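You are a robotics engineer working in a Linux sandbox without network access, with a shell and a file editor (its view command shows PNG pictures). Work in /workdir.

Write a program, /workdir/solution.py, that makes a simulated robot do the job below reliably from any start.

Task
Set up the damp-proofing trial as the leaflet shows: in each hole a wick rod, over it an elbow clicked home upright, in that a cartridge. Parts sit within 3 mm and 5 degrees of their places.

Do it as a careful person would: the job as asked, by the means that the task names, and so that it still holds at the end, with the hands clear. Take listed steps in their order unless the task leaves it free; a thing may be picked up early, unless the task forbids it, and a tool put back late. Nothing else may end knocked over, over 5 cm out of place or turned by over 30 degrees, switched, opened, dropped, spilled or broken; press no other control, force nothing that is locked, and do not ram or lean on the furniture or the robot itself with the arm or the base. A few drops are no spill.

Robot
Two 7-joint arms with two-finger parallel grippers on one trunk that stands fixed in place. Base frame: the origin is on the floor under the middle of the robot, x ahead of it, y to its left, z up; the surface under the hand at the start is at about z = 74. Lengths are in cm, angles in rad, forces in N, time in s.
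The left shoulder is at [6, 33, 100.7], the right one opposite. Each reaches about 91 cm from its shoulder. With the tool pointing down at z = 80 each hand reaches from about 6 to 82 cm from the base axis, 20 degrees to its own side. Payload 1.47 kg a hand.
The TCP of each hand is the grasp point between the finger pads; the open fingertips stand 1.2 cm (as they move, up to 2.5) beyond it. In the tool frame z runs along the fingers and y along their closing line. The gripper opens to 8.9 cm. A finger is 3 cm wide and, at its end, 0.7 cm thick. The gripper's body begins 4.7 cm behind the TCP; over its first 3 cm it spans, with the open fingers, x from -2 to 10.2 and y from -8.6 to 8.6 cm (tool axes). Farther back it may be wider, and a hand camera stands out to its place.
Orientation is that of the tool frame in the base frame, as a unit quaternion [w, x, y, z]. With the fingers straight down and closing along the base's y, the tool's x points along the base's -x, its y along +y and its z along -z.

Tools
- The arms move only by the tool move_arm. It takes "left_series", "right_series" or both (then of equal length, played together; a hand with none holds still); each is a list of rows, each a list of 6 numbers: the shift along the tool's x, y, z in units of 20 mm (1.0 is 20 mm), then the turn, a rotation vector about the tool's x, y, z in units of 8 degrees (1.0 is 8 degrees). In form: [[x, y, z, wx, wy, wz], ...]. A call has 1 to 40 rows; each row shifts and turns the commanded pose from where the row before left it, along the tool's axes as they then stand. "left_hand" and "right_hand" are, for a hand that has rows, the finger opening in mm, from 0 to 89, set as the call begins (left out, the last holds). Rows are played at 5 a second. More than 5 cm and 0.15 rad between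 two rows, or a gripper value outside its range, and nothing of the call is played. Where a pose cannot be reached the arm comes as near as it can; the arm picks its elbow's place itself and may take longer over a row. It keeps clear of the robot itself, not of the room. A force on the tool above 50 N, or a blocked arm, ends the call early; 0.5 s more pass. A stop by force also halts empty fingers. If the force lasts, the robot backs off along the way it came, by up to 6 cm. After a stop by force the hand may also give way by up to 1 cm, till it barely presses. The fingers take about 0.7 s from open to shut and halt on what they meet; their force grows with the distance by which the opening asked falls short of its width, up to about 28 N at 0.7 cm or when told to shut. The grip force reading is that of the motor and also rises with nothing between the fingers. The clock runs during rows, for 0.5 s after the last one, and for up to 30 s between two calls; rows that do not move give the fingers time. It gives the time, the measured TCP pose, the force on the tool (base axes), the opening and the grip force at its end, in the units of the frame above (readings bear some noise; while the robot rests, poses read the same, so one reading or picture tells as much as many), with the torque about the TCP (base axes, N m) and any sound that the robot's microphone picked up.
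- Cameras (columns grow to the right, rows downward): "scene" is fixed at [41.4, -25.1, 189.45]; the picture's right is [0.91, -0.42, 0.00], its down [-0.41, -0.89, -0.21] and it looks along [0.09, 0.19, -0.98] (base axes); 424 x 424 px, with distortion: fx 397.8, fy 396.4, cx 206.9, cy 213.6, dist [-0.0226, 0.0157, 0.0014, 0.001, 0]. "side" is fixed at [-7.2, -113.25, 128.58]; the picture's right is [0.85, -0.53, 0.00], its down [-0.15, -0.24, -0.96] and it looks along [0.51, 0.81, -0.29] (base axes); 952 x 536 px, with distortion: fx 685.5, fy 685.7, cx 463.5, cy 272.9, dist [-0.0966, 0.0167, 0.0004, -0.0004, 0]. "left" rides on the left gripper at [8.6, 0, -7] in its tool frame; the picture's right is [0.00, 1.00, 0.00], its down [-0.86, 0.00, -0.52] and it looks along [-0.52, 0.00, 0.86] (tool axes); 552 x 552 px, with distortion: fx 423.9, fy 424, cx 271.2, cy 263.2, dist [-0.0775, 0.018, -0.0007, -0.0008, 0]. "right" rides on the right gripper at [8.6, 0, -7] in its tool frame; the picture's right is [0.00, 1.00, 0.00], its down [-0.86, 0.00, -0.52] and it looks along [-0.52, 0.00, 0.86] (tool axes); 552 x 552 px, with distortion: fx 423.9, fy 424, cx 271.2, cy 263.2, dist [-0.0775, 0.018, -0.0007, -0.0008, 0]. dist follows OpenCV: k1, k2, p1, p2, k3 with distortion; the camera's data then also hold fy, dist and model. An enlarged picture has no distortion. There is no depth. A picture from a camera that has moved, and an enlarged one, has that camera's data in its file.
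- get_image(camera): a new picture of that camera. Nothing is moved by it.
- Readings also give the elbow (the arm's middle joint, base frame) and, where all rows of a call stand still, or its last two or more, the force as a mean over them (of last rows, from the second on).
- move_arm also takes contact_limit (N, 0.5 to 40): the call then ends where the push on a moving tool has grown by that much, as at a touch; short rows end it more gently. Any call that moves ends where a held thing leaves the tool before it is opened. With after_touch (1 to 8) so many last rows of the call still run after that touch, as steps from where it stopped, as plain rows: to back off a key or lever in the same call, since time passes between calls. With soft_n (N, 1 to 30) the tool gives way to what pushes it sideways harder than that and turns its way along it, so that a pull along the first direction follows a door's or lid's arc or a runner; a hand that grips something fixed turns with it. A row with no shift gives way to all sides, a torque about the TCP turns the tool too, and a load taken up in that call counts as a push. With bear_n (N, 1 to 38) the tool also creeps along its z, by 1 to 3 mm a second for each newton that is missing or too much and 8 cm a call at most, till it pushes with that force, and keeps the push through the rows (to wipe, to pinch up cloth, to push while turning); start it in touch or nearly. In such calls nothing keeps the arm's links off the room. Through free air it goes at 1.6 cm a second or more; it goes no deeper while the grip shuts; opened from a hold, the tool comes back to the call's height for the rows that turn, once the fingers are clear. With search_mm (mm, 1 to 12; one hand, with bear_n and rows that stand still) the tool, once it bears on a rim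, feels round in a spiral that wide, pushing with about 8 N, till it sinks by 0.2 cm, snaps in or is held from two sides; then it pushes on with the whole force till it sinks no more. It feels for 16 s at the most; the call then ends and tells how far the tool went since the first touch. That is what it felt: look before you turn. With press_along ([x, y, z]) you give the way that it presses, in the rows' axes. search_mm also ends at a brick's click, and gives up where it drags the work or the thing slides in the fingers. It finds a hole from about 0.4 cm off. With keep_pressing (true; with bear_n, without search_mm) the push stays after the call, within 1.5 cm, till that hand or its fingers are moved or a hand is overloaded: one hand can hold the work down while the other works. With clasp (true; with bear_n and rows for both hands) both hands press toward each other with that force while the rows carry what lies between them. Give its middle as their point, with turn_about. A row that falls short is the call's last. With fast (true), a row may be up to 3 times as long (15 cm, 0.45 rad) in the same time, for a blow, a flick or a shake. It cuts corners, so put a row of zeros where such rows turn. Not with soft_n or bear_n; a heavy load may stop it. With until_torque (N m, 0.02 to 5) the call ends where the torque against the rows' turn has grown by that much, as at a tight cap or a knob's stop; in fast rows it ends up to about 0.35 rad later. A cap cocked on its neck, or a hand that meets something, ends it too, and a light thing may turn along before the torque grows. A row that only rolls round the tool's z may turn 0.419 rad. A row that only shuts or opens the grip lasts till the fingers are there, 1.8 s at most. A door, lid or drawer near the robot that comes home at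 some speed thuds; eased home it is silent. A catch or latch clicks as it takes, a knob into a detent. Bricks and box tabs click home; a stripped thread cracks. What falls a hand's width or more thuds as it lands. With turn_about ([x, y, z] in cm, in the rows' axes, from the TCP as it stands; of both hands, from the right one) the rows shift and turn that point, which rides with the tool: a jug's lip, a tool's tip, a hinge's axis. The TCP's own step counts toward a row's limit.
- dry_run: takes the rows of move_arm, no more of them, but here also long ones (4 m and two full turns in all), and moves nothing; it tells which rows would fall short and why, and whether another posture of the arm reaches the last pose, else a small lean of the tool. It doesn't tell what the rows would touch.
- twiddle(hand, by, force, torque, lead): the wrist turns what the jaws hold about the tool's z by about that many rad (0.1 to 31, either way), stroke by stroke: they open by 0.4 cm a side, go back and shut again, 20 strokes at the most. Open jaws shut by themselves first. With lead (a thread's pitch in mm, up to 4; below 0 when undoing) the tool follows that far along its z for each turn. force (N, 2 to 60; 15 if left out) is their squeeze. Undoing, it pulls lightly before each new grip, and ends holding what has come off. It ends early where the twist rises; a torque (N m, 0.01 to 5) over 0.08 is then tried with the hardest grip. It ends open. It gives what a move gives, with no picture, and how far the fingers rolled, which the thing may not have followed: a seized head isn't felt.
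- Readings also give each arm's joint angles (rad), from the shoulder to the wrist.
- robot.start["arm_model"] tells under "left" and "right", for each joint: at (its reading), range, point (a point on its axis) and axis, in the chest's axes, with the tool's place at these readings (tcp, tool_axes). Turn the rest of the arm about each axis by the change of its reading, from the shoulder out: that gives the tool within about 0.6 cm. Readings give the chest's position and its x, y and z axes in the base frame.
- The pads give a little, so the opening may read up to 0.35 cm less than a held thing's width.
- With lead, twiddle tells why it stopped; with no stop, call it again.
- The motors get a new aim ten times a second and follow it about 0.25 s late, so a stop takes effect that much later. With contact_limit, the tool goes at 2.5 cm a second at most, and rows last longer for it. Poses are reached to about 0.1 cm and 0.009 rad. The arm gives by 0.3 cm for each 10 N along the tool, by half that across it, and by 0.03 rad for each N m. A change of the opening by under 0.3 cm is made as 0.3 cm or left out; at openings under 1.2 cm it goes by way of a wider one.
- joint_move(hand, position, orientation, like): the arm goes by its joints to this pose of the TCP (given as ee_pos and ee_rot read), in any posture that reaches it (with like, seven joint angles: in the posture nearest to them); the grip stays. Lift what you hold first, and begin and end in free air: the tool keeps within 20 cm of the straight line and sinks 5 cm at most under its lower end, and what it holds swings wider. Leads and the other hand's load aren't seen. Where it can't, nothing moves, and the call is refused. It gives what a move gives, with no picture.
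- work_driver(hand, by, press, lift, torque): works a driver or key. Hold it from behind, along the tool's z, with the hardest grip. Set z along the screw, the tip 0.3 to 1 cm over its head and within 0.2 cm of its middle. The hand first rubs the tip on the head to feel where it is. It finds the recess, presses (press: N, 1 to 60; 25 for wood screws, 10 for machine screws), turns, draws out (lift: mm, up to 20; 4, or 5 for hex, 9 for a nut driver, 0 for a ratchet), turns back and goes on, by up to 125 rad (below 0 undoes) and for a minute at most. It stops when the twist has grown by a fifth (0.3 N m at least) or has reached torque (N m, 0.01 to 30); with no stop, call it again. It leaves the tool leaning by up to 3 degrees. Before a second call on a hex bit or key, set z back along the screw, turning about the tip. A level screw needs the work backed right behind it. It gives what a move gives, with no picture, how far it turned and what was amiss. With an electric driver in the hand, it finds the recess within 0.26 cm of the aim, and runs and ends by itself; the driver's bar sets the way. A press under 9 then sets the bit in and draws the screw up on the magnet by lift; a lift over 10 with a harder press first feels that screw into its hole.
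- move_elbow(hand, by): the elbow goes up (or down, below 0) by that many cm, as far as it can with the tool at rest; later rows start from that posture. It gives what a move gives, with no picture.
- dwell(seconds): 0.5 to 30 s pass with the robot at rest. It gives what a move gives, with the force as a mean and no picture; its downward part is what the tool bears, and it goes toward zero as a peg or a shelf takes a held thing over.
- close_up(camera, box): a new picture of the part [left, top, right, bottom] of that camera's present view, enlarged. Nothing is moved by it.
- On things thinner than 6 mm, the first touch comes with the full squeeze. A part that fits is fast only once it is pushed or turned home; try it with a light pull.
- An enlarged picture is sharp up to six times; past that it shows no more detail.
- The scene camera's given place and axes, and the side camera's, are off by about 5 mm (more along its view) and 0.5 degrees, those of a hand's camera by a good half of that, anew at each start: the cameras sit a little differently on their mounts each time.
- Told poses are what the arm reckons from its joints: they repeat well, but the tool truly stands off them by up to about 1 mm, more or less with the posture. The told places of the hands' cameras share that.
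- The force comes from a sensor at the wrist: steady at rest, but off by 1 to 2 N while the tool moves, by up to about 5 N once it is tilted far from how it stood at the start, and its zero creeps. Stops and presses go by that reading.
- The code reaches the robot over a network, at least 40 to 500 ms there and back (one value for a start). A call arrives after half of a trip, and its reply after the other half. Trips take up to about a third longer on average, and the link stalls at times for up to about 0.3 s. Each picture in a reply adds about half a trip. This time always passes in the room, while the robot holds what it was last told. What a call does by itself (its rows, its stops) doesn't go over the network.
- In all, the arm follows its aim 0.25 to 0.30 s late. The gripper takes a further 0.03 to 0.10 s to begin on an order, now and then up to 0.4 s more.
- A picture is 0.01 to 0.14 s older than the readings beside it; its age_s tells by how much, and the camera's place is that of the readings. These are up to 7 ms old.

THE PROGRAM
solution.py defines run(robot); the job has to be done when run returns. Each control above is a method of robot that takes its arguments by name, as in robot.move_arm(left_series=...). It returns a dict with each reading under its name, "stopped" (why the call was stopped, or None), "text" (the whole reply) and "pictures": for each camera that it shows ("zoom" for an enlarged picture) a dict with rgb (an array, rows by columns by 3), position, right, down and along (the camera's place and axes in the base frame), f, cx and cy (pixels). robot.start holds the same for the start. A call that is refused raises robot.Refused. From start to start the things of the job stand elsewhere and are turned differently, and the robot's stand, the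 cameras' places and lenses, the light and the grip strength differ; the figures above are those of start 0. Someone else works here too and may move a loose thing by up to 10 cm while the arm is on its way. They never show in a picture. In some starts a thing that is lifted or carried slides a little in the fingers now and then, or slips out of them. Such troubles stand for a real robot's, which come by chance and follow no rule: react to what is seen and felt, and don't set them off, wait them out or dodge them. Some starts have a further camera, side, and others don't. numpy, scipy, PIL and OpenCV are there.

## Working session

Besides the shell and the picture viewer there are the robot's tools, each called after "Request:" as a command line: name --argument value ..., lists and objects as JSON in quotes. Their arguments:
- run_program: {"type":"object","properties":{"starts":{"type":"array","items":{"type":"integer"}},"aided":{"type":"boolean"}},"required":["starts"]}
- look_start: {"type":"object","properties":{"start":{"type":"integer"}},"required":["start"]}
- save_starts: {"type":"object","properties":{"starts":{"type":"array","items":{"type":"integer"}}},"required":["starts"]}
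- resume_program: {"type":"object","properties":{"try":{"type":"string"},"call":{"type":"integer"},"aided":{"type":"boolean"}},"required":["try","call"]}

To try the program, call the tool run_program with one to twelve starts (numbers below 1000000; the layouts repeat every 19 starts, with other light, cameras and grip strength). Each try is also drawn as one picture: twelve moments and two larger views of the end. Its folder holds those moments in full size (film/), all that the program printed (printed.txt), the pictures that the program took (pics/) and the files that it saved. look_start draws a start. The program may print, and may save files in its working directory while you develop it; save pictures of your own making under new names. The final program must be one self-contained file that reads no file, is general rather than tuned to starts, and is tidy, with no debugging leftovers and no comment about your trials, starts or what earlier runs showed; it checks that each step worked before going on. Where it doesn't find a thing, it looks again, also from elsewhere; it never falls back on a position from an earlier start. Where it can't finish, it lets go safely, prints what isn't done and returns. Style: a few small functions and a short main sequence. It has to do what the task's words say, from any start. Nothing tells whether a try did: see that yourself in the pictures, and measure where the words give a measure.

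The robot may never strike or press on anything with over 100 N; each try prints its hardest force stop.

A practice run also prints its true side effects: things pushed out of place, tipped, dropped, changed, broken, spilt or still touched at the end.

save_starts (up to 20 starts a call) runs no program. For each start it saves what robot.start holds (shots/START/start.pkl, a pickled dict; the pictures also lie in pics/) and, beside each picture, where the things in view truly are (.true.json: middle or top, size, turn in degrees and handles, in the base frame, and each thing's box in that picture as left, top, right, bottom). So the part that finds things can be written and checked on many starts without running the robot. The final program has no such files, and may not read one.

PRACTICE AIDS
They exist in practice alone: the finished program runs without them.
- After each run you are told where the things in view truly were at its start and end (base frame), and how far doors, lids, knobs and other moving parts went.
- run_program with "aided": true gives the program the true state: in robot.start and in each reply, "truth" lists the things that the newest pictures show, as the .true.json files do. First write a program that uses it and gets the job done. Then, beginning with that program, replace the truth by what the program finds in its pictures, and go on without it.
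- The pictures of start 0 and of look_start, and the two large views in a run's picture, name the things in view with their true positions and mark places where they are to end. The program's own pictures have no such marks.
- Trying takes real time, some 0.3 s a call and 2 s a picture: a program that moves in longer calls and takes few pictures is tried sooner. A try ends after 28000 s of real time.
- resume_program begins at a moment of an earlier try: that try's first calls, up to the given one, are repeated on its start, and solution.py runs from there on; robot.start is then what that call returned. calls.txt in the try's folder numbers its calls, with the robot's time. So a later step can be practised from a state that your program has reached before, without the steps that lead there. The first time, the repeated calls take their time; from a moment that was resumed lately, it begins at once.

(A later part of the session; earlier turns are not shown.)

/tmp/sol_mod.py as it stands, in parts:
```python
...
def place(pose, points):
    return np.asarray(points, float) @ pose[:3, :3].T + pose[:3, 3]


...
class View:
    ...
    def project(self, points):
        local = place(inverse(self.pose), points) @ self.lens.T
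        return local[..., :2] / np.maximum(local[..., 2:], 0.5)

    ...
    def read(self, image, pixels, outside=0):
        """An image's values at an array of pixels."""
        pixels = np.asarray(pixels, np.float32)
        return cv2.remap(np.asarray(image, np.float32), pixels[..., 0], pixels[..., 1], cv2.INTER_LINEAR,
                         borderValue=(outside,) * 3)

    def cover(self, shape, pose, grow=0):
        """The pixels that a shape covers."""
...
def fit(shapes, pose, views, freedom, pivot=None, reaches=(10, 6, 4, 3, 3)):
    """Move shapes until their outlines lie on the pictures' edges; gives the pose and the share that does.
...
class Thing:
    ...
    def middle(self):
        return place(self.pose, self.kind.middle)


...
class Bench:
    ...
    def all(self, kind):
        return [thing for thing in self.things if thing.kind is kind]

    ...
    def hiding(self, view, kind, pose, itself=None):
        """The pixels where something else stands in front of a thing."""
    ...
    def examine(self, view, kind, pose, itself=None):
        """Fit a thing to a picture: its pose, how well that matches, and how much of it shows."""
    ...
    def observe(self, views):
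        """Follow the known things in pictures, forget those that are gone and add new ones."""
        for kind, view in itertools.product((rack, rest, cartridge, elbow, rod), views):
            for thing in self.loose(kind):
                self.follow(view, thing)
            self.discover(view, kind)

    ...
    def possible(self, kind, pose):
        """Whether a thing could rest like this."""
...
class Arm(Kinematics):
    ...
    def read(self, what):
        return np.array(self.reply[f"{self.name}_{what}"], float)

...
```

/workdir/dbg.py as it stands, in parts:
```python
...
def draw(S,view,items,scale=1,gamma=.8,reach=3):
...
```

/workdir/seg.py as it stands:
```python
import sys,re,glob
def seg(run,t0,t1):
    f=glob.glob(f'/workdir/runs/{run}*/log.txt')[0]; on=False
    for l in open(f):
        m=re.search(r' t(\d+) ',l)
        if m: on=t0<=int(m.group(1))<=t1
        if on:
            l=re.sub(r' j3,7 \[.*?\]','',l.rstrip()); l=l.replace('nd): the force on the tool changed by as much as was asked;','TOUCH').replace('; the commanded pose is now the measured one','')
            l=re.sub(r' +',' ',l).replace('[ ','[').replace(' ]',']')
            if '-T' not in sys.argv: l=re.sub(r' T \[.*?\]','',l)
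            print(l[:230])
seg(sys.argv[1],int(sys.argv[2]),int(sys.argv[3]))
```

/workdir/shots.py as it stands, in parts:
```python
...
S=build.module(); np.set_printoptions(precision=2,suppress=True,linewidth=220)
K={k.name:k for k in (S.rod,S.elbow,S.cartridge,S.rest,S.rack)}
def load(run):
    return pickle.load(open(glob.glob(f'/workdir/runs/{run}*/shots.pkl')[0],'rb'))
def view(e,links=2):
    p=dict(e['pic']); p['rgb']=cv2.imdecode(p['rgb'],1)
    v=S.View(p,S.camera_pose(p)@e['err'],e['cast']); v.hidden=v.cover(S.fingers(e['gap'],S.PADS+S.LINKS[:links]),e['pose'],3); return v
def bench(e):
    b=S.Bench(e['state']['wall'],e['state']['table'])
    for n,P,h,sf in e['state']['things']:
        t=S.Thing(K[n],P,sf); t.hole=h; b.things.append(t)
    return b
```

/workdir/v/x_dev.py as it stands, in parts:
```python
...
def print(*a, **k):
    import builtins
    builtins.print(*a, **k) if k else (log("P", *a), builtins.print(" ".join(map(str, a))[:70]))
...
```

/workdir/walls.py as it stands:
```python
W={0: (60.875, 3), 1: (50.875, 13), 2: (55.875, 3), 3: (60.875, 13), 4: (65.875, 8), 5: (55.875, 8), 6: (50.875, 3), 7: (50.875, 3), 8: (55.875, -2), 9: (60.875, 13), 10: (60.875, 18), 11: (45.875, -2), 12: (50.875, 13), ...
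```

```bash
cd /workdir && python3 seg.py 018_start7 700 730 -T | cut -c1-200; python3 seg.py 018_start9 708 740 -T | cut -c1-200; python3 -c "
import walls; print(walls.W)"
```

```text
 #352 t700 l 3 [53.7 35.92 96.72] [-93.2 -0.1 0.1] F [-0.1 0.1 0.1] T [-0.01 -0.01 0.] g 4.72
 #353 shot 44 check_pick
> pick est-true [0.06 0.06 0.] axis [1. -0.05 0.] true [55.8, 35.7, 76.5] yaw -94.0 tilt 90 ft [74.0, 79.1]
 #355 t704 l 10 [53.53 35.93 86.23] [-93.1 -0.1 0.1] F [-0.4 0.1 0.1] T [-0.01 -0.04 0.02] g 4.72
 #356 shot 45 check_pick
> pick est-true [0.01 0.03 0.01] axis [1. -0.06 0.] true [55.8, 35.7, 76.5] yaw -94.0 tilt 90 ft [74.0, 79.1]
 #357 t706 l 1 [53.51 35.91 85.23] [-93.2 -0.2 0.1] F [-0.2 0.4 0.3] T [-0.05 -0.02 0.02] g 4.72
 #358 t709 l 7 [53.51 35.82 79.84] [-93.1 -0. 0.2] F [-0.4 0.6 0.9] T [-0.09 -0.02 -0.01] g 4.72 TOUCH
 #359 t711 l 3 [53.52 35.8 79.85] [-93.2 -0.1 0.1] F [-0.2 0.4 0.8] T [-0.05 -0.01 -0.01] g 4.72
 #360 t712 l 4 [53.54 35.85 86.22] [-93.1 -0.2 0.2] F [-0.3 0.1 0.1] T [-0.02 -0.04 0.01] g 4.72
! take: stopped in row 7 (left haTOUCH the commanded pose now lies on the row's line, as far along as the tool got
P Setback: stopped in row 7 (left haTOUCH the commanded pose now lies on the row's line, as far along as the tool got
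> stock [('wick rod', 5), ('elbow', 5), ('cartridge', 5)]
== t712 real 681 left elbow at [55.8 35.73 76.56] -> [36.57 -16.84 75.17] grip 10 [-93.3 -0. 0.] [-90.1 -0. -0.] open 4.7 4.7
 #362 t716 l 10 [53.52 35.88 96.66] [-93.2 -0.1 0.1] F [-0.4 0.2 -0.1] T [-0.02 -0.05 0.01] g 4.72
 #363 t718 l J [53.52 35.88 96.66] [-93.2 -0.1 0.1] F [-0.3 -0.1 -0.2] T [0.02 -0.04 0.01] g 4.72
 #364 t719 l 3 [53.52 35.88 96.66] [-93.2 -0.1 0.1] F [-0.4 -0.1 0.1] T [0.03 -0.05 0.01] g 4.72
 #365 shot 46 check_pick
> pick est-true [0.01 0.03 0.01] axis [1. -0.06 0.] true [55.8, 35.7, 76.5] yaw -94.0 tilt 90 ft [74.0, 79.1]
 #367 t723 l 10 [53.55 35.86 86.26] [-93.1 -0.1 0.1] F [0. 0.1 -0.1] T [-0.01 0. 0.01] g 4.72
 #368 shot 47 check_pick
> pick est-true [0.01 0.03 0.01] axis [1. -0.06 0.] true [55.8, 35.7, 76.5] yaw -94.0 tilt 90 ft [74.0, 79.1]
 #369 t725 l 1 [53.48 35.89 85.25] [-93.1 -0.2 0.2] F [-0.1 0.1 0.6] T [0. -0.01 0.01] g 4.72
 #370 t728 l 7 [53.49 35.85 79.84] [-93.2 -0. 0.2] F [-0.1 0.4 0.6] T [-0.07 0. 0.01] g 4.72 TOUCH
 #371 t730 l 3 [53.5 35.83 79.85] [-93.2 -0.1 0.2] F [-0.5 0.4 0.3] T [-0.07 -0.05 0.] g 4.72
 #344 t712 l 10 [60.91 44.17 86.25] [-59.9 0.1 -0.1] F [0.6 0. -0.7] T [0.02 0.07 -0.02] g 4.72
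 #345 shot 43 check_pick
> pick est-true [-0.06 -0.04 -0.] axis [0.87 0.5 0.] true [63.0, 45.4, 76.5] yaw -60.0 tilt 90 ft [74.0, 79.1]
 #346 t714 l 2 [61.02 44.21 85.26] [-59.7 -0. 0.] F [0.4 0.2 0.] T [0. 0.03 -0.03] g 4.72
 #347 t717 l 7 [60.99 44.22 79.81] [-60. 0.1 0.2] F [0.5 0.4 0.5] T [-0.05 0.02 0.] g 4.72 TOUCH
 #348 t719 l 3 [60.97 44.21 79.81] [-60. 0.1 0.1] F [0.1 0.5 0.1] T [-0.05 -0.01 -0.02] g 4.72
 #349 t720 l 4 [60.9 44.19 86.14] [-60. 0. 0.2] F [0. 0.6 -1.] T [-0.07 -0.01 -0.02] g 4.72
! take: stopped in row 7 (left haTOUCH the commanded pose now lies on the row's line, as far along as the tool got
P Setback: stopped in row 7 (left haTOUCH the commanded pose now lies on the row's line, as far along as the tool got
> stock [('wick rod', 5), ('elbow', 5), ('cartridge', 5)]
== t720 real 662 left elbow at [62.93 45.36 76.55] -> [44.68 4.96 75.17] grip 9 [-90.1 0. 0.] [-120.1 0. -0.] open 4.7 4.7
 #351 t724 l 10 [60.95 44.23 96.62] [-60. 0. 0.2] F [-0.2 0.6 -0.6] T [-0.07 -0.05 -0.02] g 4.72
 #352 t726 l J [60.95 44.2 96.7] [-90.2 -0. 0.2] F [0.2 0.4 -0.9] T [-0.04 0.02 -0.02] g 4.72
 #353 t728 l 3 [60.94 44.2 96.71] [-90. -0.1 0.1] F [0.1 0.4 -0.9] T [-0.05 0. -0.02] g 4.72
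 #354 shot 44 check_pick
> pick est-true [-0.06 -0.04 -0.] axis [0.87 0.5 0.] true [63.0, 45.4, 76.5] yaw -60.0 tilt 90 ft [74.0, 79.1]
 #356 t732 l 10 [60.94 44.22 86.23] [-90. -0.1 0.1] F [0.2 0.7 -0.8] T [-0.09 0. -0.02] g 4.72
 #357 shot 45 check_pick
> pick est-true [-0.1 -0.02 -0.01] axis [0.87 0.5 0.] true [63.0, 45.4, 76.5] yaw -60.0 tilt 90 ft [74.0, 79.1]
 #358 t734 l 2 [60.88 44.19 85.25] [-90. -0.1 0.1] F [0.3 0. -0.4] T [0.03 0.02 -0.02] g 4.72
 #359 t738 l 6 [60.9 44.25 79.77] [-90.2 0.2 0.2] F [-0.2 0.9 0.2] T [-0.13 -0.02 -0.04] g 4.72 TOUCH
 #360 t739 l 3 [60.91 44.24 79.78] [-90.2 0.1 0.1] F [0.1 0.7 -0.3] T [-0.09 0. -0.03] g 4.72
{0: (60.875, 3), 1: (50.875, 13), 2: (55.875, 3), 3: (60.875, 13), 4: (65.875, 8), 5: (55.875, 8), 6: (50.875, 3), 7: (50.875, 3), 8: (55.875, -2), 9: (60.875, 13), 10: (60.875, 18), 11: (45.875, -2), 12: (50.875, 13), 13: (45.875, 13), 14: (55.875, -2), 15: (50.875, 3), 16: (55.875, 8), 17: (60.875, 8), 18: (55.875, -2)}
```

```bash
cd /workdir && cat shots.py && python3 - <<'E'
from shots import *
import numpy as np
E=load('018_start3')
last=None
for i,e in enumerate(E):
    T=[(tuple(np.round(t['centre'],0)),t['tilt']) for t in e['truth'] or [] if 'cartridge' in t['name'] and t['centre'][0]>60 and -30<t['centre'][1]<-10]
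    if T and T!=last: print(i,e['n'],e['why'],e['arm'],e['pose'][:3,3].round(),T); last=T
E
grep -v "^  #" runs/018_start3/log.txt | grep "^==" | cut -c1-150 | head -20
```

```text
import pickle,glob,cv2,numpy as np,build,dbg,mont
S=build.module(); np.set_printoptions(precision=2,suppress=True,linewidth=220)
K={k.name:k for k in (S.rod,S.elbow,S.cartridge,S.rest,S.rack)}
def load(run):
    return pickle.load(open(glob.glob(f'/workdir/runs/{run}*/shots.pkl')[0],'rb'))
def view(e,links=2):
    p=dict(e['pic']); p['rgb']=cv2.imdecode(p['rgb'],1)
    v=S.View(p,S.camera_pose(p)@e['err'],e['cast']); v.hidden=v.cover(S.fingers(e['gap'],S.PADS+S.LINKS[:links]),e['pose'],3); return v
def bench(e):
    b=S.Bench(e['state']['wall'],e['state']['table'])
    for n,P,h,sf in e['state']['things']:
        t=S.Thing(K[n],P,sf); t.hole=h; b.things.append(t)
    return b
0 17 check_pick right [ 46. -14.  96.] [((np.float64(66.0), np.float64(-17.0), np.float64(81.0)), 0)]
8 67 gauge_grip right [ 78. -21.  89.] [((np.float64(79.0), np.float64(-21.0), np.float64(84.0)), 0), ((np.float64(74.0), np.float64(-17.0), np.float64(76.0)), 90)]
9 81 gauge_wall left [53. -2. 87.] [((np.float64(79.0), np.float64(-21.0), np.float64(81.0)), 0), ((np.float64(74.0), np.float64(-17.0), np.float64(76.0)), 90)]
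== t45 real 119 right cartridge at [ 46.3  -14.3   81.24] -> [ 55.24 -35.07  74.  ] grip 0 [-45.  -0.  -0.] [-74.6  -0.   -0. ] open 6.2 6.2
== t87 real 149 right cartridge at [ 53.62 -11.36  81.24] -> [ 67.24 -34.98  74.  ] grip 0 [90. -0.  0.] [60.4 -0.   0. ] open 6.2 6.2
== t122 real 182 right cartridge at [55.7   7.   81.24] -> [ 79.13 -20.89  74.  ] grip 4 [-165.  -33.    0.] [165.4 -33.    0. ] open 6.2 6.2
== t176 real 232 left wick rod at [45.82 12.67 76.  ] -> 4 grip 1 [-1.9  4.   0. ] [0.4 4.  0. ] open 3.2 3.2
== t220 real 269 left wick rod at [45.39  3.43 76.  ] -> 3 grip 1 [-1.9  4.   0. ] [0.4 4.  0. ] open 3.2 3.2
== t266 real 312 left wick rod at [44.92 -5.82 76.  ] -> 2 grip 0 [-2. 12.  0.] [ 0.4 12.   0. ] open 3.2 3.2
== t286 real 335 left wick rod at [44.84 -5.82 76.  ] -> 2 grip 1 [-2.1  4.   0. ] [0.4 4.  0. ] open 3.2 3.2
== t330 real 371 left wick rod at [45.37  7.69 76.  ] -> 1 grip 1 [-2.2  4.   0. ] [0.4 4.  0. ] open 3.2 3.2
```

```bash
cd /workdir && python3 - <<'E'
from shots import *
import numpy as np
E=load('018_start3')
for i,e in enumerate(E[:10]):
    print(i,e['n'],e['why'],e['arm'],e['pose'][:3,3].round())
    print('   bench',[tuple(np.round(S.place(P,K[n].middle),1).tolist()) for n,P,h,sf in e['state']['things'] if n=='cartridge'])
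    print('   truth',[(tuple(t['centre']),t['tilt']) for t in e['truth'] or [] if 'cartridge' in t['name']])
E
python3 seg.py 018_start3 85 165 | cut -c1-170; ls runs/018_start3 runs/018_start3/film; grep -n -i "thud\|heard" runs/018_start3/log.txt | head
```

```text
0 17 check_pick right [ 46. -14.  96.]
   bench [(55.6, 6.8, 81.2), (44.7, -31.8, 81.2), (46.3, -14.3, 81.2), (53.6, -11.3, 81.2), (65.8, -17.3, 81.2)]
   truth [((55.8, 6.8, 81.2), 0), ((46.2, -14.4, 81.2), 0), ((53.5, -11.4, 81.2), 0), ((44.6, -31.9, 81.2), 0), ((65.7, -17.4, 81.2), 0), ((54.0, -23.0, 75.4), 0)]
1 20 check_pick right [ 46. -14.  94.]
   bench [(55.6, 6.8, 81.2), (44.7, -31.8, 81.2), (46.2, -14.5, 81.2), (53.6, -11.4, 81.2), (65.8, -17.3, 81.2)]
   truth [((55.8, 6.8, 81.2), 0), ((46.2, -14.4, 81.2), 0), ((53.5, -11.4, 81.2), 0), ((44.6, -31.9, 81.2), 0), ((65.7, -17.4, 81.2), 0), ((54.0, -23.0, 75.4), 0)]
2 27 gauge_grip right [ 55. -35.  89.]
   bench [(55.6, 6.8, 81.2), (44.7, -31.8, 81.2), (53.6, -11.4, 81.2), (65.8, -17.3, 81.2)]
   truth [((55.8, 6.8, 81.2), 0), ((55.2, -35.0, 83.8), 1), ((53.5, -11.4, 81.2), 0), ((44.6, -31.9, 81.2), 0), ((65.7, -17.4, 81.2), 0), ((54.0, -23.0, 75.4), 0)]
3 37 check_pick right [ 54. -11.  96.]
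   bench [(55.6, 6.8, 81.2), (44.7, -31.8, 81.2), (53.6, -11.4, 81.2), (65.8, -17.3, 81.2), (55.2, -35.1, 81.2)]
   truth [((55.8, 6.8, 81.2), 0), ((55.2, -34.9, 81.2), 0), ((53.5, -11.4, 81.2), 0), ((44.6, -31.9, 81.2), 0), ((65.7, -17.4, 81.2), 0), ((54.0, -23.0, 75.4), 0)]
4 40 check_pick right [ 53. -11.  94.]
   bench [(55.7, 7.0, 81.2), (44.7, -31.8, 81.2), (53.4, -11.3, 81.2), (55.2, -35.1, 81.2)]
   truth [((55.8, 6.8, 81.2), 0), ((55.2, -34.9, 81.2), 0), ((53.5, -11.4, 81.2), 0), ((44.6, -31.9, 81.2), 0), ((65.7, -17.4, 81.2), 0), ((54.0, -23.0, 75.4), 0)]
5 47 gauge_grip right [ 67. -35.  89.]
   bench [(55.7, 7.0, 81.2), (44.7, -31.8, 81.2), (55.2, -35.1, 81.2)]
   truth [((55.8, 6.8, 81.2), 0), ((55.2, -34.9, 81.2), 0), ((67.2, -35.0, 83.8), 0), ((44.6, -31.9, 81.2), 0), ((65.7, -17.4, 81.2), 0), ((54.0, -23.0, 75.4), 0)]
6 57 check_pick right [51.  6. 97.]
   bench [(55.7, 7.0, 81.2), (44.7, -31.8, 81.2), (55.2, -35.1, 81.2), (67.2, -35.0, 81.2)]
   truth [((55.8, 6.8, 81.2), 0), ((55.2, -34.9, 81.2), 0), ((67.3, -35.1, 81.2), 0), ((44.6, -31.9, 81.2), 0), ((65.7, -17.4, 81.2), 0)]
7 60 check_pick right [51.  6. 93.]
   bench [(55.7, 6.7, 81.2), (44.7, -31.8, 81.2), (55.2, -35.1, 81.2), (67.2, -35.0, 81.2)]
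   truth [((55.8, 6.8, 81.2), 0), ((55.2, -34.9, 81.2), 0), ((67.3, -35.1, 81.2), 0), ((44.6, -31.9, 81.2), 0), ((65.7, -17.4, 81.2), 0)]
8 67 gauge_grip right [ 78. -21.  89.]
   bench [(44.7, -31.8, 81.2), (55.2, -35.1, 81.2), (67.2, -35.0, 81.2)]
   truth [((79.2, -20.9, 83.6), 0), ((55.2, -34.9, 81.2), 0), ((67.3, -35.1, 81.2), 0), ((44.6, -31.9, 81.2), 0), ((74.4, -16.9, 76.1), 90), ((54.0, -23.0, 75.4), 0)]
9 81 gauge_wall left [53. -2. 87.]
   bench [(44.7, -31.8, 81.2), (55.2, -35.1, 81.2), (67.2, -35.0, 81.2), (79.1, -20.9, 81.2)]
   truth [((79.2, -20.9, 81.2), 0), ((55.2, -34.9, 81.2), 0), ((67.3, -35.1, 81.2), 0), ((44.6, -31.9, 81.2), 0), ((74.4, -16.9, 76.1), 90)]
 #30 t85 r 1 [55.25 -35.14 86.97] [-74.5 -0.6 0.2] F [-0.5 0.5 2.1] g 4.16
 #31 t86 r 1 [55.24 -35.14 86.97] [-74.5 -0.6 0.4] F [0.1 0.4 -0.1] g 4.16
> press left 0.02 True
 #32 t87 r 3 [55.24 -35.14 86.97] [-74.5 -0.6 0.4] F [0.2 0.3 -0.3] g 6.2
== t87 real 149 right cartridge at [53.62 -11.36 81.24] -> [67.24 -34.98 74.] grip 0 [90. -0. 0.] [60.4 -0. 0.] open 6.2 6.2
 #34 t90 r 9 [55.27 -35.15 96.49] [-74.5 -0.6 0.4] F [-0.1 0.3 -0.2] g 6.2
 #35 t95 r J [53.64 -11.34 96.5] [89.8 0. 0.] F [-0.1 0.1 -0.2] g 6.2
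 #36 t97 r 3 [53.63 -11.36 96.49] [89.9 0. 0.] F [0. 0. -0.3] g 6.2
 #37 shot 3 check_pick
> pick est-true [-0.06 0.1 0.05] axis [0. 0. 1.] true [53.5, -11.4, 81.2] yaw -6.0 tilt 0 ft [74.0, 88.5]
 #39 t102 r 6 [53.48 -11.32 93.97] [89.9 0. 0.] F [0.2 0.2 0.] g 6.2
 #40 shot 4 check_pick
> pick est-true [-0.04 0.08 0.05] axis [0. -0. 1.] true [53.5, -11.4, 81.2] yaw -6.0 tilt 0 ft [74.0, 88.5]
 #41 t105 r 1 [53.43 -11.32 93.02] [89.9 0. 0.] F [0. 0.2 -0.2] g 6.2
 #42 t108 r 7 [53.46 -11.32 86.9] [89.9 0. 0.] F [0.2 0.3 0.] g 6.2
 #43 t109 r 3 [53.45 -11.33 86.89] [89.9 0. 0.] F [0.1 0.1 0.] g 4.16
 #44 t111 r 5 [53.48 -11.29 89.44] [89.9 -0. 0.2] F [0.2 0. -1.9] g 4.16
 #46 t115 r 16 [67.25 -35.01 89.42] [60.5 -0.1 -0.2] F [-0.5 0.4 -1.7] g 4.16
 #47 shot 5 gauge_grip
> grip shift [0.03 0.01 -0.08] turn [-0. -0.43 0.01] est-true [0.04 -0.05 -0.01] axis [-0.01 -0. 1.] true [67.2, -35.0, 83.8] yaw -36.0 tilt 0 ft [76.5, 91.0]
 #48 t117 r 1 [67.36 -34.94 89.35] [60.5 -0.6 0.1] F [-0.2 0.2 -2.] g 4.16
 #49 t119 r 7 [67.34 -34.99 86.91] [60.7 -0.4 -0.] F [0.6 0.5 0.4] g 4.16
 #50 t120 r 1 [67.37 -34.99 86.91] [60.5 -0.5 0.1] F [-0.3 0.3 3.] g 4.16
 #51 t121 r 1 [67.33 -34.92 86.9] [60.5 -0.6 -0.1] F [0.4 0. 0.2] g 4.16
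> press left 0.03 True
 #52 t122 r 3 [67.33 -34.93 86.84] [60.5 -0.6 -0.1] F [-0.1 0.2 0.] g 6.17
== t122 real 182 right cartridge at [55.7 7. 81.24] -> [79.13 -20.89 74.] grip 4 [-165. -33. 0.] [165.4 -33. 0.] open 6.2 6.2
 #54 t125 r 9 [67.31 -34.91 96.42] [60.5 -0.6 -0.1] F [0. 0.2 -0.2] g 6.17
 #55 t127 r J [51.32 5.93 96.94] [-165.2 -33. 0.1] F [0. -0.3 -0.5] g 6.17
 #56 t128 r 3 [51.34 5.82 96.95] [-164.9 -33.2 0.2] F [-0.3 -0.1 -0.7] g 6.17
 #57 shot 6 check_pick
> pick est-true [-0.1 -0.05 0.05] axis [0. 0. 1.] true [55.8, 6.8, 81.2] yaw 33.0 tilt 0 ft [74.0, 88.5]
 #59 t132 r 7 [51.39 5.59 92.64] [-165. -33.2 0.1] F [-0.5 0. -0.6] g 6.17
 #60 shot 7 check_pick
> pick est-true [-0.09 -0.04 0.04] axis [0. 0. 1.] true [55.8, 6.8, 81.2] yaw 33.0 tilt 0 ft [74.0, 88.5]
 #61 t134 r 2 [51.94 5.76 91.75] [-165.1 -33.1 0.2] F [-0.4 -0.1 -0.6] g 6.17
 #62 t138 r 6 [55.02 6.66 86.75] [-164.9 -33.2 0.2] F [-0.3 -0.1 -0.7] g 6.17
 #63 t140 r 3 [55.05 6.62 86.75] [-165. -33.1 0.] F [-0.6 0.3 -0.6] g 4.16
 #64 t142 r 5 [55.02 6.59 89.24] [-164.9 -33.1 0.] F [-0.2 -0.1 -2.4] g 4.16
 #66 t149 r 30 [78.49 -20.75 89.27] [165.7 -32.8 0.] F [-0.3 0. -2.2] g 4.16
 #67 shot 8 gauge_grip
> grip shift [-0.09 0.02 0.18] turn [-0.02 -0.37 -0.] est-true [-0.05 -0.04 -0.04] axis [0.01 -0. 1.] true [79.2, -20.9, 83.6] yaw -1.0 tilt 0 ft [76.3, 90.9]
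 #68 t151 r 1 [78.45 -20.68 89.45] [165.2 -33.4 0.] F [-0.3 -0.1 -2.4] g 4.16
 #69 t153 r 7 [78.48 -20.68 86.87] [165.4 -33.4 0.] F [-0.1 0. -2.3] g 4.16
 #70 t154 r 1 [78.49 -20.67 86.85] [165.4 -33.4 -0.1] F [-0.2 -0.1 -1.9] g 4.16
 #71 t155 r 1 [78.51 -20.67 86.85] [165.4 -33.4 0.] F [-0.7 -0.4 1.7] g 4.16
 #72 t155 r 1 [78.43 -20.7 86.85] [165.4 -33.5 -0.1] F [0.2 -0.2 0.] g 4.16
> press left -0.1 True
 #73 t157 r 3 [78.44 -20.69 86.85] [165.4 -33.5 0.] F [-0.1 -0.2 -0.8] g 6.2
 #75 t160 r 10 [78.38 -20.71 96.88] [165.4 -33.5 0.] F [-0.1 -0.2 -0.9] g 6.2
 #76 t164 r J [24. -50. 111.97] [-90.2 0.2 0.] F [0.2 -0.1 -0.3] g 6.2
runs/018_start3:
calls.txt
film
film.png
log.txt
pics
printed.txt
shots.pkl
solution.py

runs/018_start3/film:
00_0s.png
01_30s.png
02_70s.png
03_95s.png
04_122s.png
05_157s.png
06_200s.png
07_251s.png
08_312s.png
09_389s.png
10_489s.png
11_580s.png
```

```bash
cd /workdir && cat dbg.py && python3 - <<'E'
from shots import *
E=load('018_start3'); e=E[4]; v=view(e); b=bench(e)
for t in b.things:
    if t.kind is S.cartridge:
        p,m,sh=b.examine(v,t.kind,t.pose,t); print(t.middle(),S.place(p,t.kind.middle),m,sh)
img=dbg.draw(S,v,[(t.kind.shape,t.pose) for t in b.things if t.kind is S.cartridge],1.4)
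cv2.imwrite('v/a.png',img)
E
```

```text
import cv2, numpy as np
def draw(S,view,items,scale=1,gamma=.8,reach=3):
    im=np.ascontiguousarray((255*(view.rgb[:,:,::-1]/255.)**gamma).astype(np.uint8))
    im=cv2.resize(im,None,fx=scale,fy=scale,interpolation=cv2.INTER_CUBIC)
    for it in items:
        shape,pose=it[:2]
        p,n,o,s=view.edges(shape,pose,reach,it[2] if len(it)>2 else view.hidden)
        if not len(p): continue
        uv=view.project(p)
        for a,oo,ss in zip(uv,o[:,0],s[:,0]):
            cv2.circle(im,tuple(((a+.5)*scale-.5).round().astype(int)),max(0,scale//2),(0,255,0) if abs(oo)<1 and ss>.25 else (0,255,255) if abs(oo)<2 and ss>.25 else (0,0,255),-1)
    return im
def toolpose(S,e):
    w,x,y,z=e['rot']; return S.frame(e['pos'],S.Rotation.from_quat([x,y,z,w]).as_matrix())
[55.7   7.   81.24] [55.71  6.88 81.24] 0.9343065693430657 0.88235295
[ 44.67 -31.77  81.24] [ 44.67 -31.77  81.24] 0.0 0.0
[ 53.44 -11.3   81.23] [ 53.46 -11.32  81.24] 0.8802395209580839 1.0
[ 55.24 -35.07  81.23] [ 55.24 -35.07  81.23] 0.0 0.0
```

View /workdir/v/a.png

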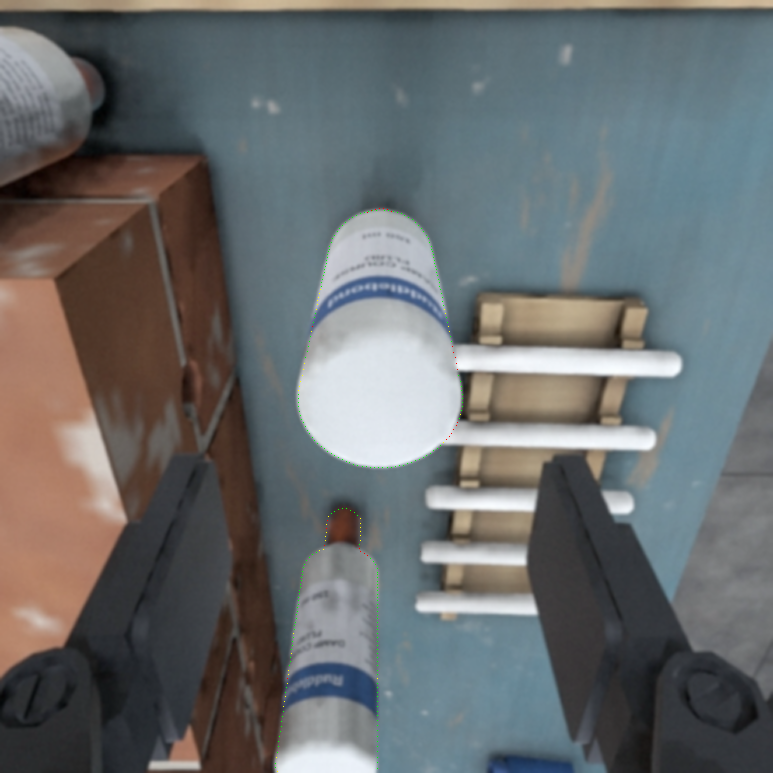

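```bash
cd /workdir && python3 - <<'E'
from shots import *
E=load('018_start3'); e=E[4]; v=view(e)
for k in (3,4):
  b=bench(E[k]); print(k,[t.middle() for t in b.all(S.cartridge)])
b=bench(E[3]); b.observe([view(E[3])])
for t in b.things:
    if t.kind is S.cartridge:
        p,m,sh=b.examine(v,t.kind,t.pose,t); print(t.middle(),S.place(p,t.kind.middle),m,sh,t.seen_from)
        if t.middle()[0]>60:
            h=b.hiding(v,t.kind,t.pose,t)
            area=v.cover(t.kind.shape[:1],t.pose)&~h
            print(S.fit([t.kind.shape],t.pose,[(v,h)],S.ON_TABLE)[1], v.colours['label'][area].mean(), area.sum())
            img=dbg.draw(S,v,[(t.kind.shape,t.pose,h)],1.4)
            lab=cv2.resize((255*v.colours['label']).astype(np.uint8),None,fx=1.4,fy=1.4)
            cv2.imwrite('v/a.png',np.hstack([img[:300,:400],np.dstack([lab]*3)[:300,:400]]))
E
```

```text
3 [array([55.6 ,  6.81, 81.24]), array([ 44.67, -31.77,  81.24]), array([ 53.62, -11.36,  81.24]), array([ 65.83, -17.3 ,  81.24]), array([ 55.24, -35.07,  81.23])]
4 [array([55.7 ,  7.  , 81.24]), array([ 44.67, -31.77,  81.24]), array([ 53.44, -11.3 ,  81.23]), array([ 55.24, -35.07,  81.23])]
[55.7   7.01 81.24] [55.71  6.89 81.24] 0.9343065693430657 0.88235295 34.69926571668309
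[ 44.67 -31.77  81.24] [ 44.67 -31.77  81.24] 0.0 0.0 43.64896797911055
[ 53.44 -11.3   81.23] [ 53.46 -11.32  81.24] 0.8802395209580839 1.0 23.619215871043323
[ 55.24 -35.07  81.23] [ 55.24 -35.07  81.23] 0.0 0.0 inf
```

View /workdir/v/a.png

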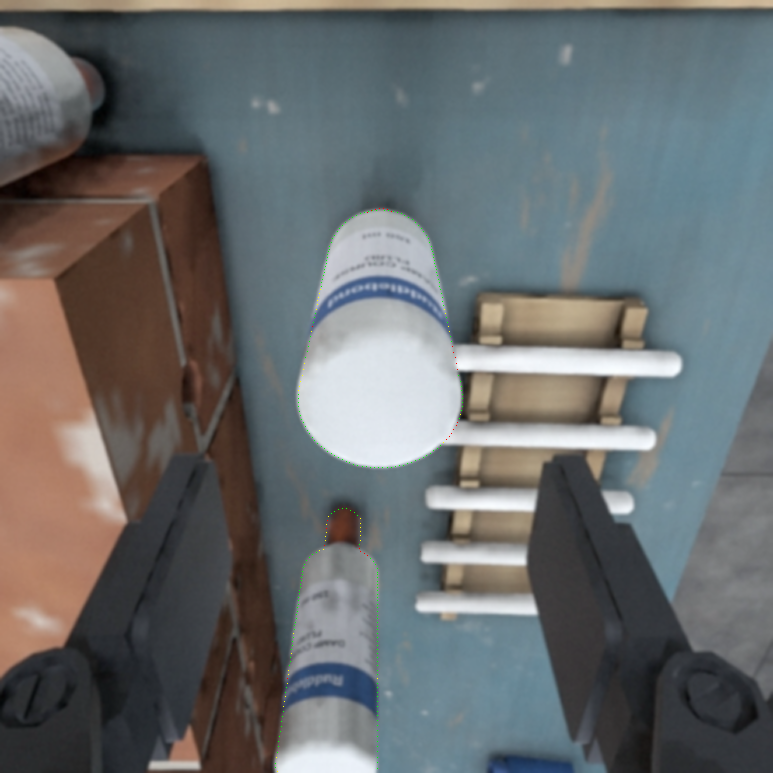

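```bash
cd /workdir && python3 - <<'E'
from shots import *
E=load('018_start3'); e=E[3]; v=view(e)
b=bench(E[3])
for t in b.things:
    if t.kind is S.cartridge:
        p,m,sh=b.examine(v,t.kind,t.pose,t); print(t.middle(),S.place(p,t.kind.middle),m,sh,t.seen_from)
        if t.middle()[0]>60:
            h=b.hiding(v,t.kind,t.pose,t)
            area=v.cover(t.kind.shape[:1],t.pose)&~h
            print(S.fit([t.kind.shape],t.pose,[(v,h)],S.ON_TABLE)[1], v.colours['label'][area].mean(), area.sum(), b.possible(t.kind,t.pose))
            img=dbg.draw(S,v,[(t.kind.shape,t.pose,h)],2)
            lab=cv2.resize((255*v.colours['label']*(1-.5*h)).astype(np.uint8),None,fx=2,fy=2)
            cv2.imwrite('v/a.png',np.hstack([img[:400,:500],np.dstack([lab]*3)[:400,:500]]))
E
```

```text
[55.6   6.81 81.24] [55.7   7.01 81.24] 0.9315068493150684 1.0 49.56151951956133
[ 44.67 -31.77  81.24] [ 44.67 -31.77  81.24] 0.0 0.0 43.64896797911055
[ 53.62 -11.36  81.24] [ 53.44 -11.3   81.23] 0.9084507042253521 1.0 26.844311260470388
[ 65.83 -17.3   81.24] [ 65.62 -17.34  81.23] 0.39325842696629215 0.7647059 38.49098147568703
0.375 0.82776874 7344 True
[ 55.24 -35.07  81.23] [ 55.24 -35.07  81.23] 0.0 0.0 inf
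```

View /workdir/v/a.png

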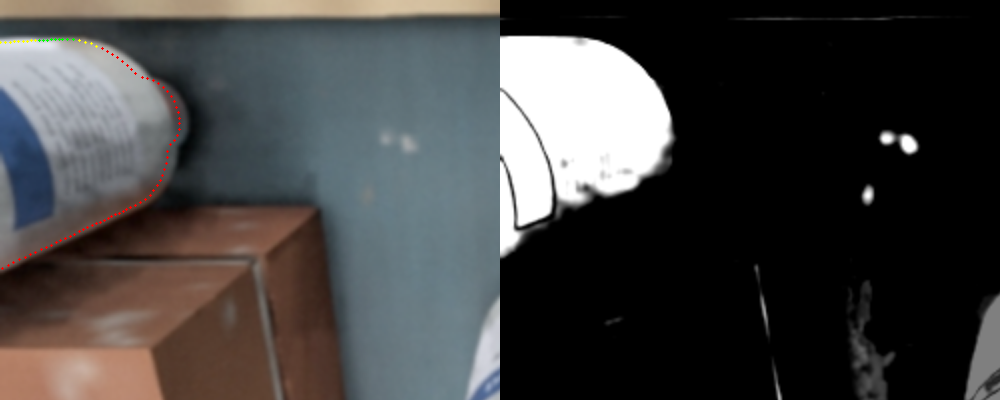

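```bash
cd /workdir && cat > t23.py <<'E'
from shots import *
import sys,os
for run in sorted(glob.glob(f'runs/{sys.argv[1]}_*')):
    E=load(os.path.basename(run)); known={}
    out=[]
    for i,e in enumerate(E):
        for t in e['truth'] or []:
            c=np.array(t['centre']); n=t['name']
            if n not in ('wick rod','feed elbow','fluid cartridge','wick rest') and 'rack' not in n: continue
            if e['why']=='gauge_grip' and np.linalg.norm(c-e['pose'][:3,3])<9: continue
            if c[2]>80 and n!='fluid cartridge' or c[2]>82: continue
            if n not in K and 0: continue
            kind={'wick rod':'wick rod','feed elbow':'elbow','fluid cartridge':'cartridge','wick rest':'wick rest'}.get(n,'rack')
            L=known.setdefault(n,[])
            ok=any(np.linalg.norm(c-p)<1 for p in L) 
            B=[S.place(P,K[k].middle) for k,P,h,sf in e['state']['things'] if k==kind]
            if not ok and not any(np.linalg.norm((c-p)[:2])<1.5 for p in B):
                m=e['move']
                out.append(f"   shot {i} {e['why']} of {m and m['kind']} hand {e['pose'][:3,3].round()}: {n} new at {c} tilt {t['tilt']}")
            L.append(c)
    print(run,len(E)); print('\n'.join(out))
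E
python3 t23.py 018; grep -h "^P " runs/018*/log.txt | cut -c1-60 | sort | uniq -c
```

```text
runs/018_start10 71
   shot 0 take_stock of None hand [ 74.   0. 103.]: fluid cartridge new at [76.1  3.1 81.2] tilt 0
   shot 37 check_pick of elbow hand [46. 62. 84.]: feed elbow new at [53.1 62.5 76.5] tilt 90
   shot 38 take_stock of elbow hand [ 50.  62. 104.]: feed elbow new at [55.8 62.7 76.5] tilt 90
runs/018_start11 62

runs/018_start12 70

runs/018_start2 68
   shot 0 take_stock of None hand [ 68. -13. 103.]: fluid cartridge new at [68.4 -9.2 81.2] tilt 0
   shot 38 check_pick of elbow hand [38. 38. 84.]: feed elbow new at [33.5 41.4 76.6] tilt 90
runs/018_start3 56
   shot 8 gauge_grip of cartridge hand [ 78. -21.  89.]: fluid cartridge new at [ 74.4 -16.9  76.1] tilt 90
runs/018_start4 76
   shot 8 take_stock of cartridge hand [ 57.   7. 103.]: fluid cartridge new at [60.6  2.4 81.2] tilt 0
runs/018_start5 65

runs/018_start7 76

runs/018_start8 25

runs/018_start9 74

      2 P Setback: no room at the wick rod
     15 P Setback: stopped in row 6 (left hand): the force on the to
     17 P Setback: stopped in row 7 (left hand): the force on the to
      1 P Setback: stopped in row 8 (left hand): the held thing left
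      1 P Setback: the cartridge is not where it was
      1 P Setback: the elbow has slid too far in the fingers
      2 P Setback: the elbow is not where it was
      1 P Stopped (no wick rod can be taken). Not done: wick rod 1, 
      1 P Stopped (the wick rod is not home). Not done: wick rod 1, 
      2 P Stopped (too many setbacks). Not done: elbow 1, cartridge 
```

```bash
cd /workdir && for s in 10 2 4; do grep -B9 -A6 "not where it was" runs/018_start$s/log.txt | head -20 | sed -E 's/ F \[.*//; s/ +/ /g' | cut -c1-170; echo; done
```

```text
 #286 t567 l 3 [58.75 28.04 82.5 ] [0.1 2.7 0.1]
== t567 real 565 left elbow at [45.97 61.74 76.55] -> 2 grip 0 [-29.2 4. 0. ] [-0.2 4. 0. ] open 4.35 4.35
 #288 t570 l 12 [58.63 27.88 96.75] [0. 3.1 0.1]
 #289 t577 l J [45.68 61.92 96.87] [-29.2 3.9 0.1]
 #290 t578 l 3 [45.7 61.9 96.86] [-29.3 3.9 0.1]
 #291 shot 36 check_pick
> pick est-true [ 0.04 -0.02 0. ] axis [ 0.87 -0.5 0. ] true [45.9, 62.0, 76.5] yaw -119.0 tilt 90 ft [74.0, 79.1]
 #293 t582 l 11 [45.64 62.13 83.68] [-29.7 3.9 -0. ]
 #294 shot 37 check_pick
! check_pick: the elbow is not where it was
! take: the elbow is not where it was
P Setback: the elbow is not where it was
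 #296 t587 l 11 [45.61 62.15 96.82] [-29.8 3.9 0.1]
 #297 t590 l J [ 49.52 62.14 104.12] [179.7 -14.9 -0. ]
 #298 t592 l 3 [ 49.5 62.18 104.13] [179.8 -14.9 -0. ]
 #299 shot 38 take_stock
> stock [('wick rod', 5), ('elbow', 5), ('cartridge', 5)]
== t592 real 585 left elbow at [56.04 62.99 76.55] -> 2 grip 0 [-32.3 4. -0. ] [-0.2 4. 0. ] open 4.35 4.35

 #287 t518 l 3 [53.59 12.93 82.46] [-0.1 3.1 0.2]
== t518 real 529 left elbow at [37.8 37.66 76.55] -> 2 grip 0 [16.3 4. -0. ] [-0.1 4. -0. ] open 4.35 4.35
 #289 t522 l 12 [53.61 12.87 96.87] [-0.1 3.3 0.2]
 #290 t524 l J [37.58 37.52 96.82] [16.3 3.9 -0.1]
 #291 t526 l 3 [37.46 37.58 96.83] [16.3 3.9 -0.1]
 #292 shot 37 check_pick
> pick est-true [ 0. -0.05 0. ] axis [ 0.96 0.28 -0. ] true [37.8, 37.7, 76.5] yaw -74.0 tilt 90 ft [74.0, 79.1]
 #294 t530 l 11 [37.51 37.56 83.73] [16.3 3.8 -0.1]
 #295 shot 38 check_pick
! check_pick: the elbow is not where it was
! take: the elbow is not where it was
P Setback: the elbow is not where it was
> stock [('wick rod', 5), ('elbow', 5), ('cartridge', 5)]
== t530 real 539 left elbow at [58.78 40.89 76.55] -> 2 grip 0 [16.1 4. -0. ] [-0.1 4. -0. ] open 4.35 4.35
 #297 t534 l 11 [37.47 37.6 96.87] [16.3 3.9 -0.1]
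 #298 t536 l J [58.48 40.84 96.81] [16.2 4. -0.2]
 #299 t538 l 3 [58.44 40.85 96.83] [16.2 4.1 -0.2]
 #300 shot 39 check_pick

 #276 t476 l 1 [53.36 29.8 79.25] [-149.5 -0. -0.1]
> press left 0.04 True 
 #277 t478 l 3 [53.36 29.82 79.25] [-149.7 -0. -0.1]
 #279 t481 l 13 [53.43 29.87 96.66] [-149.7 -0. -0.1]
 #280 t485 l J [ 23.96 49.99 111.95] [90.2 0.1 -0.2]
== t485 real 485 right cartridge at [38.21 9.29 76.1 ] -> [ 48.1 -46.2 74. ] grip 8 [ 91.1 -30. 0. ] [30.3 60. -0. ] open 6.2 6.2
 #281 t491 r J [36.44 12.74 97.32] [ 91.1 -30. 0.3]
 #282 t492 r 3 [36.44 12.73 97.31] [ 91.1 -30. 0.3]
 #283 shot 37 check_pick
! check_pick: the cartridge is not where it was
! take: the cartridge is not where it was
P Setback: the cartridge is not where it was
> stock [('wick rod', 5), ('elbow', 5), ('cartridge', 5)]
 #284 t499 r J [ 23.93 -50.01 112.01] [-89.8 -0.1 -0.1]
== t499 real 492 left elbow at [55.73 29.84 76.55] -> 4 grip 0 [ 0.3 4. -0. ] [ 0.3 4. -0. ] open 4.35 4.35
 #285 t501 l J [55.45 29.74 96.81] [ 0.5 4. -0. ]
 #286 t502 l 3 [55.43 29.78 96.79] [ 0.5 4. -0. ]
 #287 shot 38 check_pick
```

```bash
cd /workdir && cat > t24.py <<'E'
from shots import *
import sys,os
from multiprocessing import Pool
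NAMES={"wick rod":"wick rod","elbow":"feed elbow","cartridge":"fluid cartridge"}
def one(run):
    E=load(os.path.basename(run)); out=[]; lastp=None
    for i,e in enumerate(E):
        if e['why'] not in('check_pick','take_stock'): continue
        key=(e['arm'],tuple((e['pose'][:3,3]/1).round()))
        if key in seen: continue
        seen.add(key)
        v=view(e); b=bench(e)
        for t in b.things:
            if t.hole is not None or t.kind.name not in NAMES: continue
            h=b.hiding(v,t.kind,t.pose,t)
            shown=v.read(~h,v.project(S.place(t.pose,t.kind.corners))[None]).mean()
            if shown<0.6: continue
            p,m,sh=b.examine(v,t.kind,t.pose,t)
            area=v.cover(t.kind.shape[:1],p)&~h
            fill=v.colours[t.kind.colour][area].mean() if area.any() else 0
            d=min([np.linalg.norm(np.array(x['centre'])-t.middle()) for x in e['truth'] if x['name']==NAMES[t.kind.name]]+[99])
            out.append((run[5:],i,t.kind.name,round(float(sh),2),round(float(m),2),round(float(fill),2),round(float(d),1),t.middle().round().tolist()))
    return out
seen=set()
if __name__=='__main__':
    R=sum(Pool(2).map(one,sorted(glob.glob('runs/018_*')),1),[])
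    pickle.dump(R,open('v/match.pkl','wb'))
    print(len(R))
    for r in R:
        if r[4]<0.55 or r[6]>0.9: print(r)
E
timeout 550 python3 t24.py | head -90
```

```text
745
('018_start10', 37, 'elbow', 1.0, 0.0, 0.0, 7.2, [46.0, 62.0, 77.0])
('018_start2', 38, 'elbow', 1.0, 0.0, 0.0, 5.7, [38.0, 38.0, 77.0])
('018_start3', 3, 'cartridge', 0.76, 0.39, 0.81, 0.2, [66.0, -17.0, 81.0])
('018_start3', 12, 'wick rod', 1.0, 0.73, 0.73, 2.3, [43.0, -1.0, 76.0])
('018_start3', 15, 'wick rod', 1.0, 0.79, 0.79, 2.0, [43.0, -1.0, 76.0])
('018_start3', 16, 'wick rod', 0.88, 0.76, 0.76, 1.7, [43.0, -1.0, 76.0])
('018_start3', 18, 'wick rod', 1.0, 0.85, 0.9, 1.5, [44.0, -1.0, 76.0])
('018_start3', 19, 'wick rod', 1.0, 0.86, 0.9, 1.5, [44.0, -1.0, 76.0])
('018_start3', 20, 'wick rod', 1.0, 0.8, 0.8, 1.5, [44.0, -1.0, 76.0])
('018_start3', 22, 'wick rod', 1.0, 0.88, 0.92, 1.5, [44.0, -1.0, 76.0])
('018_start3', 28, 'cartridge', 1.0, 0.61, 0.96, 4.3, [79.0, -17.0, 76.0])
('018_start3', 31, 'elbow', 1.0, 0.71, 0.95, 1.7, [63.0, 54.0, 78.0])
('018_start3', 35, 'elbow', 1.0, 0.72, 0.95, 1.2, [64.0, 55.0, 78.0])
('018_start3', 39, 'elbow', 1.0, 0.48, 0.9, 1.4, [64.0, 55.0, 78.0])
('018_start3', 40, 'cartridge', 0.82, 0.36, 0.82, 4.1, [79.0, -17.0, 76.0])
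('018_start3', 41, 'elbow', 1.0, 0.66, 0.88, 1.4, [64.0, 55.0, 78.0])
('018_start3', 51, 'cartridge', 0.63, 0.43, 0.99, 0.1, [67.0, -35.0, 81.0])
('018_start3', 55, 'elbow', 1.0, 0.83, 0.94, 1.3, [64.0, 55.0, 78.0])
('018_start4', 31, 'elbow', 1.0, 0.4, 0.81, 1.6, [62.0, 42.0, 78.0])
('018_start4', 37, 'cartridge', 1.0, 0.0, 0.01, 51.7, [38.0, 9.0, 76.0])
('018_start4', 38, 'elbow', 1.0, 0.47, 0.84, 1.6, [62.0, 42.0, 78.0])
('018_start4', 41, 'elbow', 1.0, 0.62, 0.94, 1.6, [62.0, 42.0, 78.0])
('018_start4', 42, 'elbow', 0.83, 0.51, 0.86, 1.4, [63.0, 41.0, 78.0])
('018_start4', 44, 'elbow', 1.0, 0.75, 0.84, 1.4, [63.0, 41.0, 78.0])
('018_start4', 47, 'elbow', 1.0, 0.57, 0.88, 1.4, [63.0, 41.0, 78.0])
('018_start4', 48, 'elbow', 1.0, 0.36, 0.76, 1.4, [63.0, 41.0, 78.0])
```

```bash
cd /workdir && python3 - <<'E'
from shots import *
E=load('018_start4')
for i,e in enumerate(E[:40]):
    g=[S.place(P,K[n].middle).round() for n,P,h,sf in e['state']['things'] if n=='cartridge' and P[2,2]<.5]
    if g: print(i,E[i-1]['why'],g); break
e=E[i-1]; b=bench(E[i]); v=view(e)
A=dbg.draw(S,v,[(t.kind.shape,t.pose) for t in b.things],1)
E3=load('018_start3')
for j in range(9,14): print(j,E3[j]['why'],[(S.place(P,K[n].middle).round(1).tolist(),round(sf)if sf<1e9 else 0) for n,P,h,sf in E3[j]['state']['things'] if n=='wick rod' and h is None])
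B=dbg.draw(S,view(E3[12]),[(t.kind.shape,t.pose) for t in bench(E3[12]).things if t.kind is S.rod],1)
cv2.imwrite('v/a.png',np.hstack([A,B]))
E
```

```text
36 check_pick [array([38.,  9., 76.])]
9 gauge_wall [([45.1, -5.3, 76.0], 48), ([44.9, -1.1, 76.0], 34), ([45.8, 12.7, 76.0], 54), ([45.3, 7.8, 76.0], 29), ([45.1, 3.4, 76.0], 29), ([42.8, -0.7, 76.0], 48)]
10 gauge_wall [([45.1, -5.3, 76.0], 48), ([44.9, -1.1, 76.0], 34), ([45.8, 12.7, 76.0], 54), ([45.3, 7.8, 76.0], 29), ([45.1, 3.4, 76.0], 29), ([42.8, -0.7, 76.0], 48)]
11 gauge_wall [([45.1, -5.3, 76.0], 48), ([44.9, -1.1, 76.0], 34), ([45.8, 12.7, 76.0], 54), ([45.3, 7.8, 76.0], 29), ([45.1, 3.4, 76.0], 29), ([42.8, -0.7, 76.0], 48)]
12 check_pick [([45.1, -5.3, 76.0], 48), ([44.9, -1.1, 76.0], 34), ([45.8, 12.7, 76.0], 54), ([45.3, 7.8, 76.0], 29), ([45.1, 3.4, 76.0], 29), ([42.8, -0.7, 76.0], 48)]
13 check_pick [([45.1, -5.3, 76.0], 48), ([44.9, -1.1, 76.0], 34), ([45.6, 12.3, 76.0], 28), ([45.4, 7.8, 76.0], 29), ([45.3, 3.4, 76.0], 30), ([43.1, -1.0, 76.0], 31)]
```

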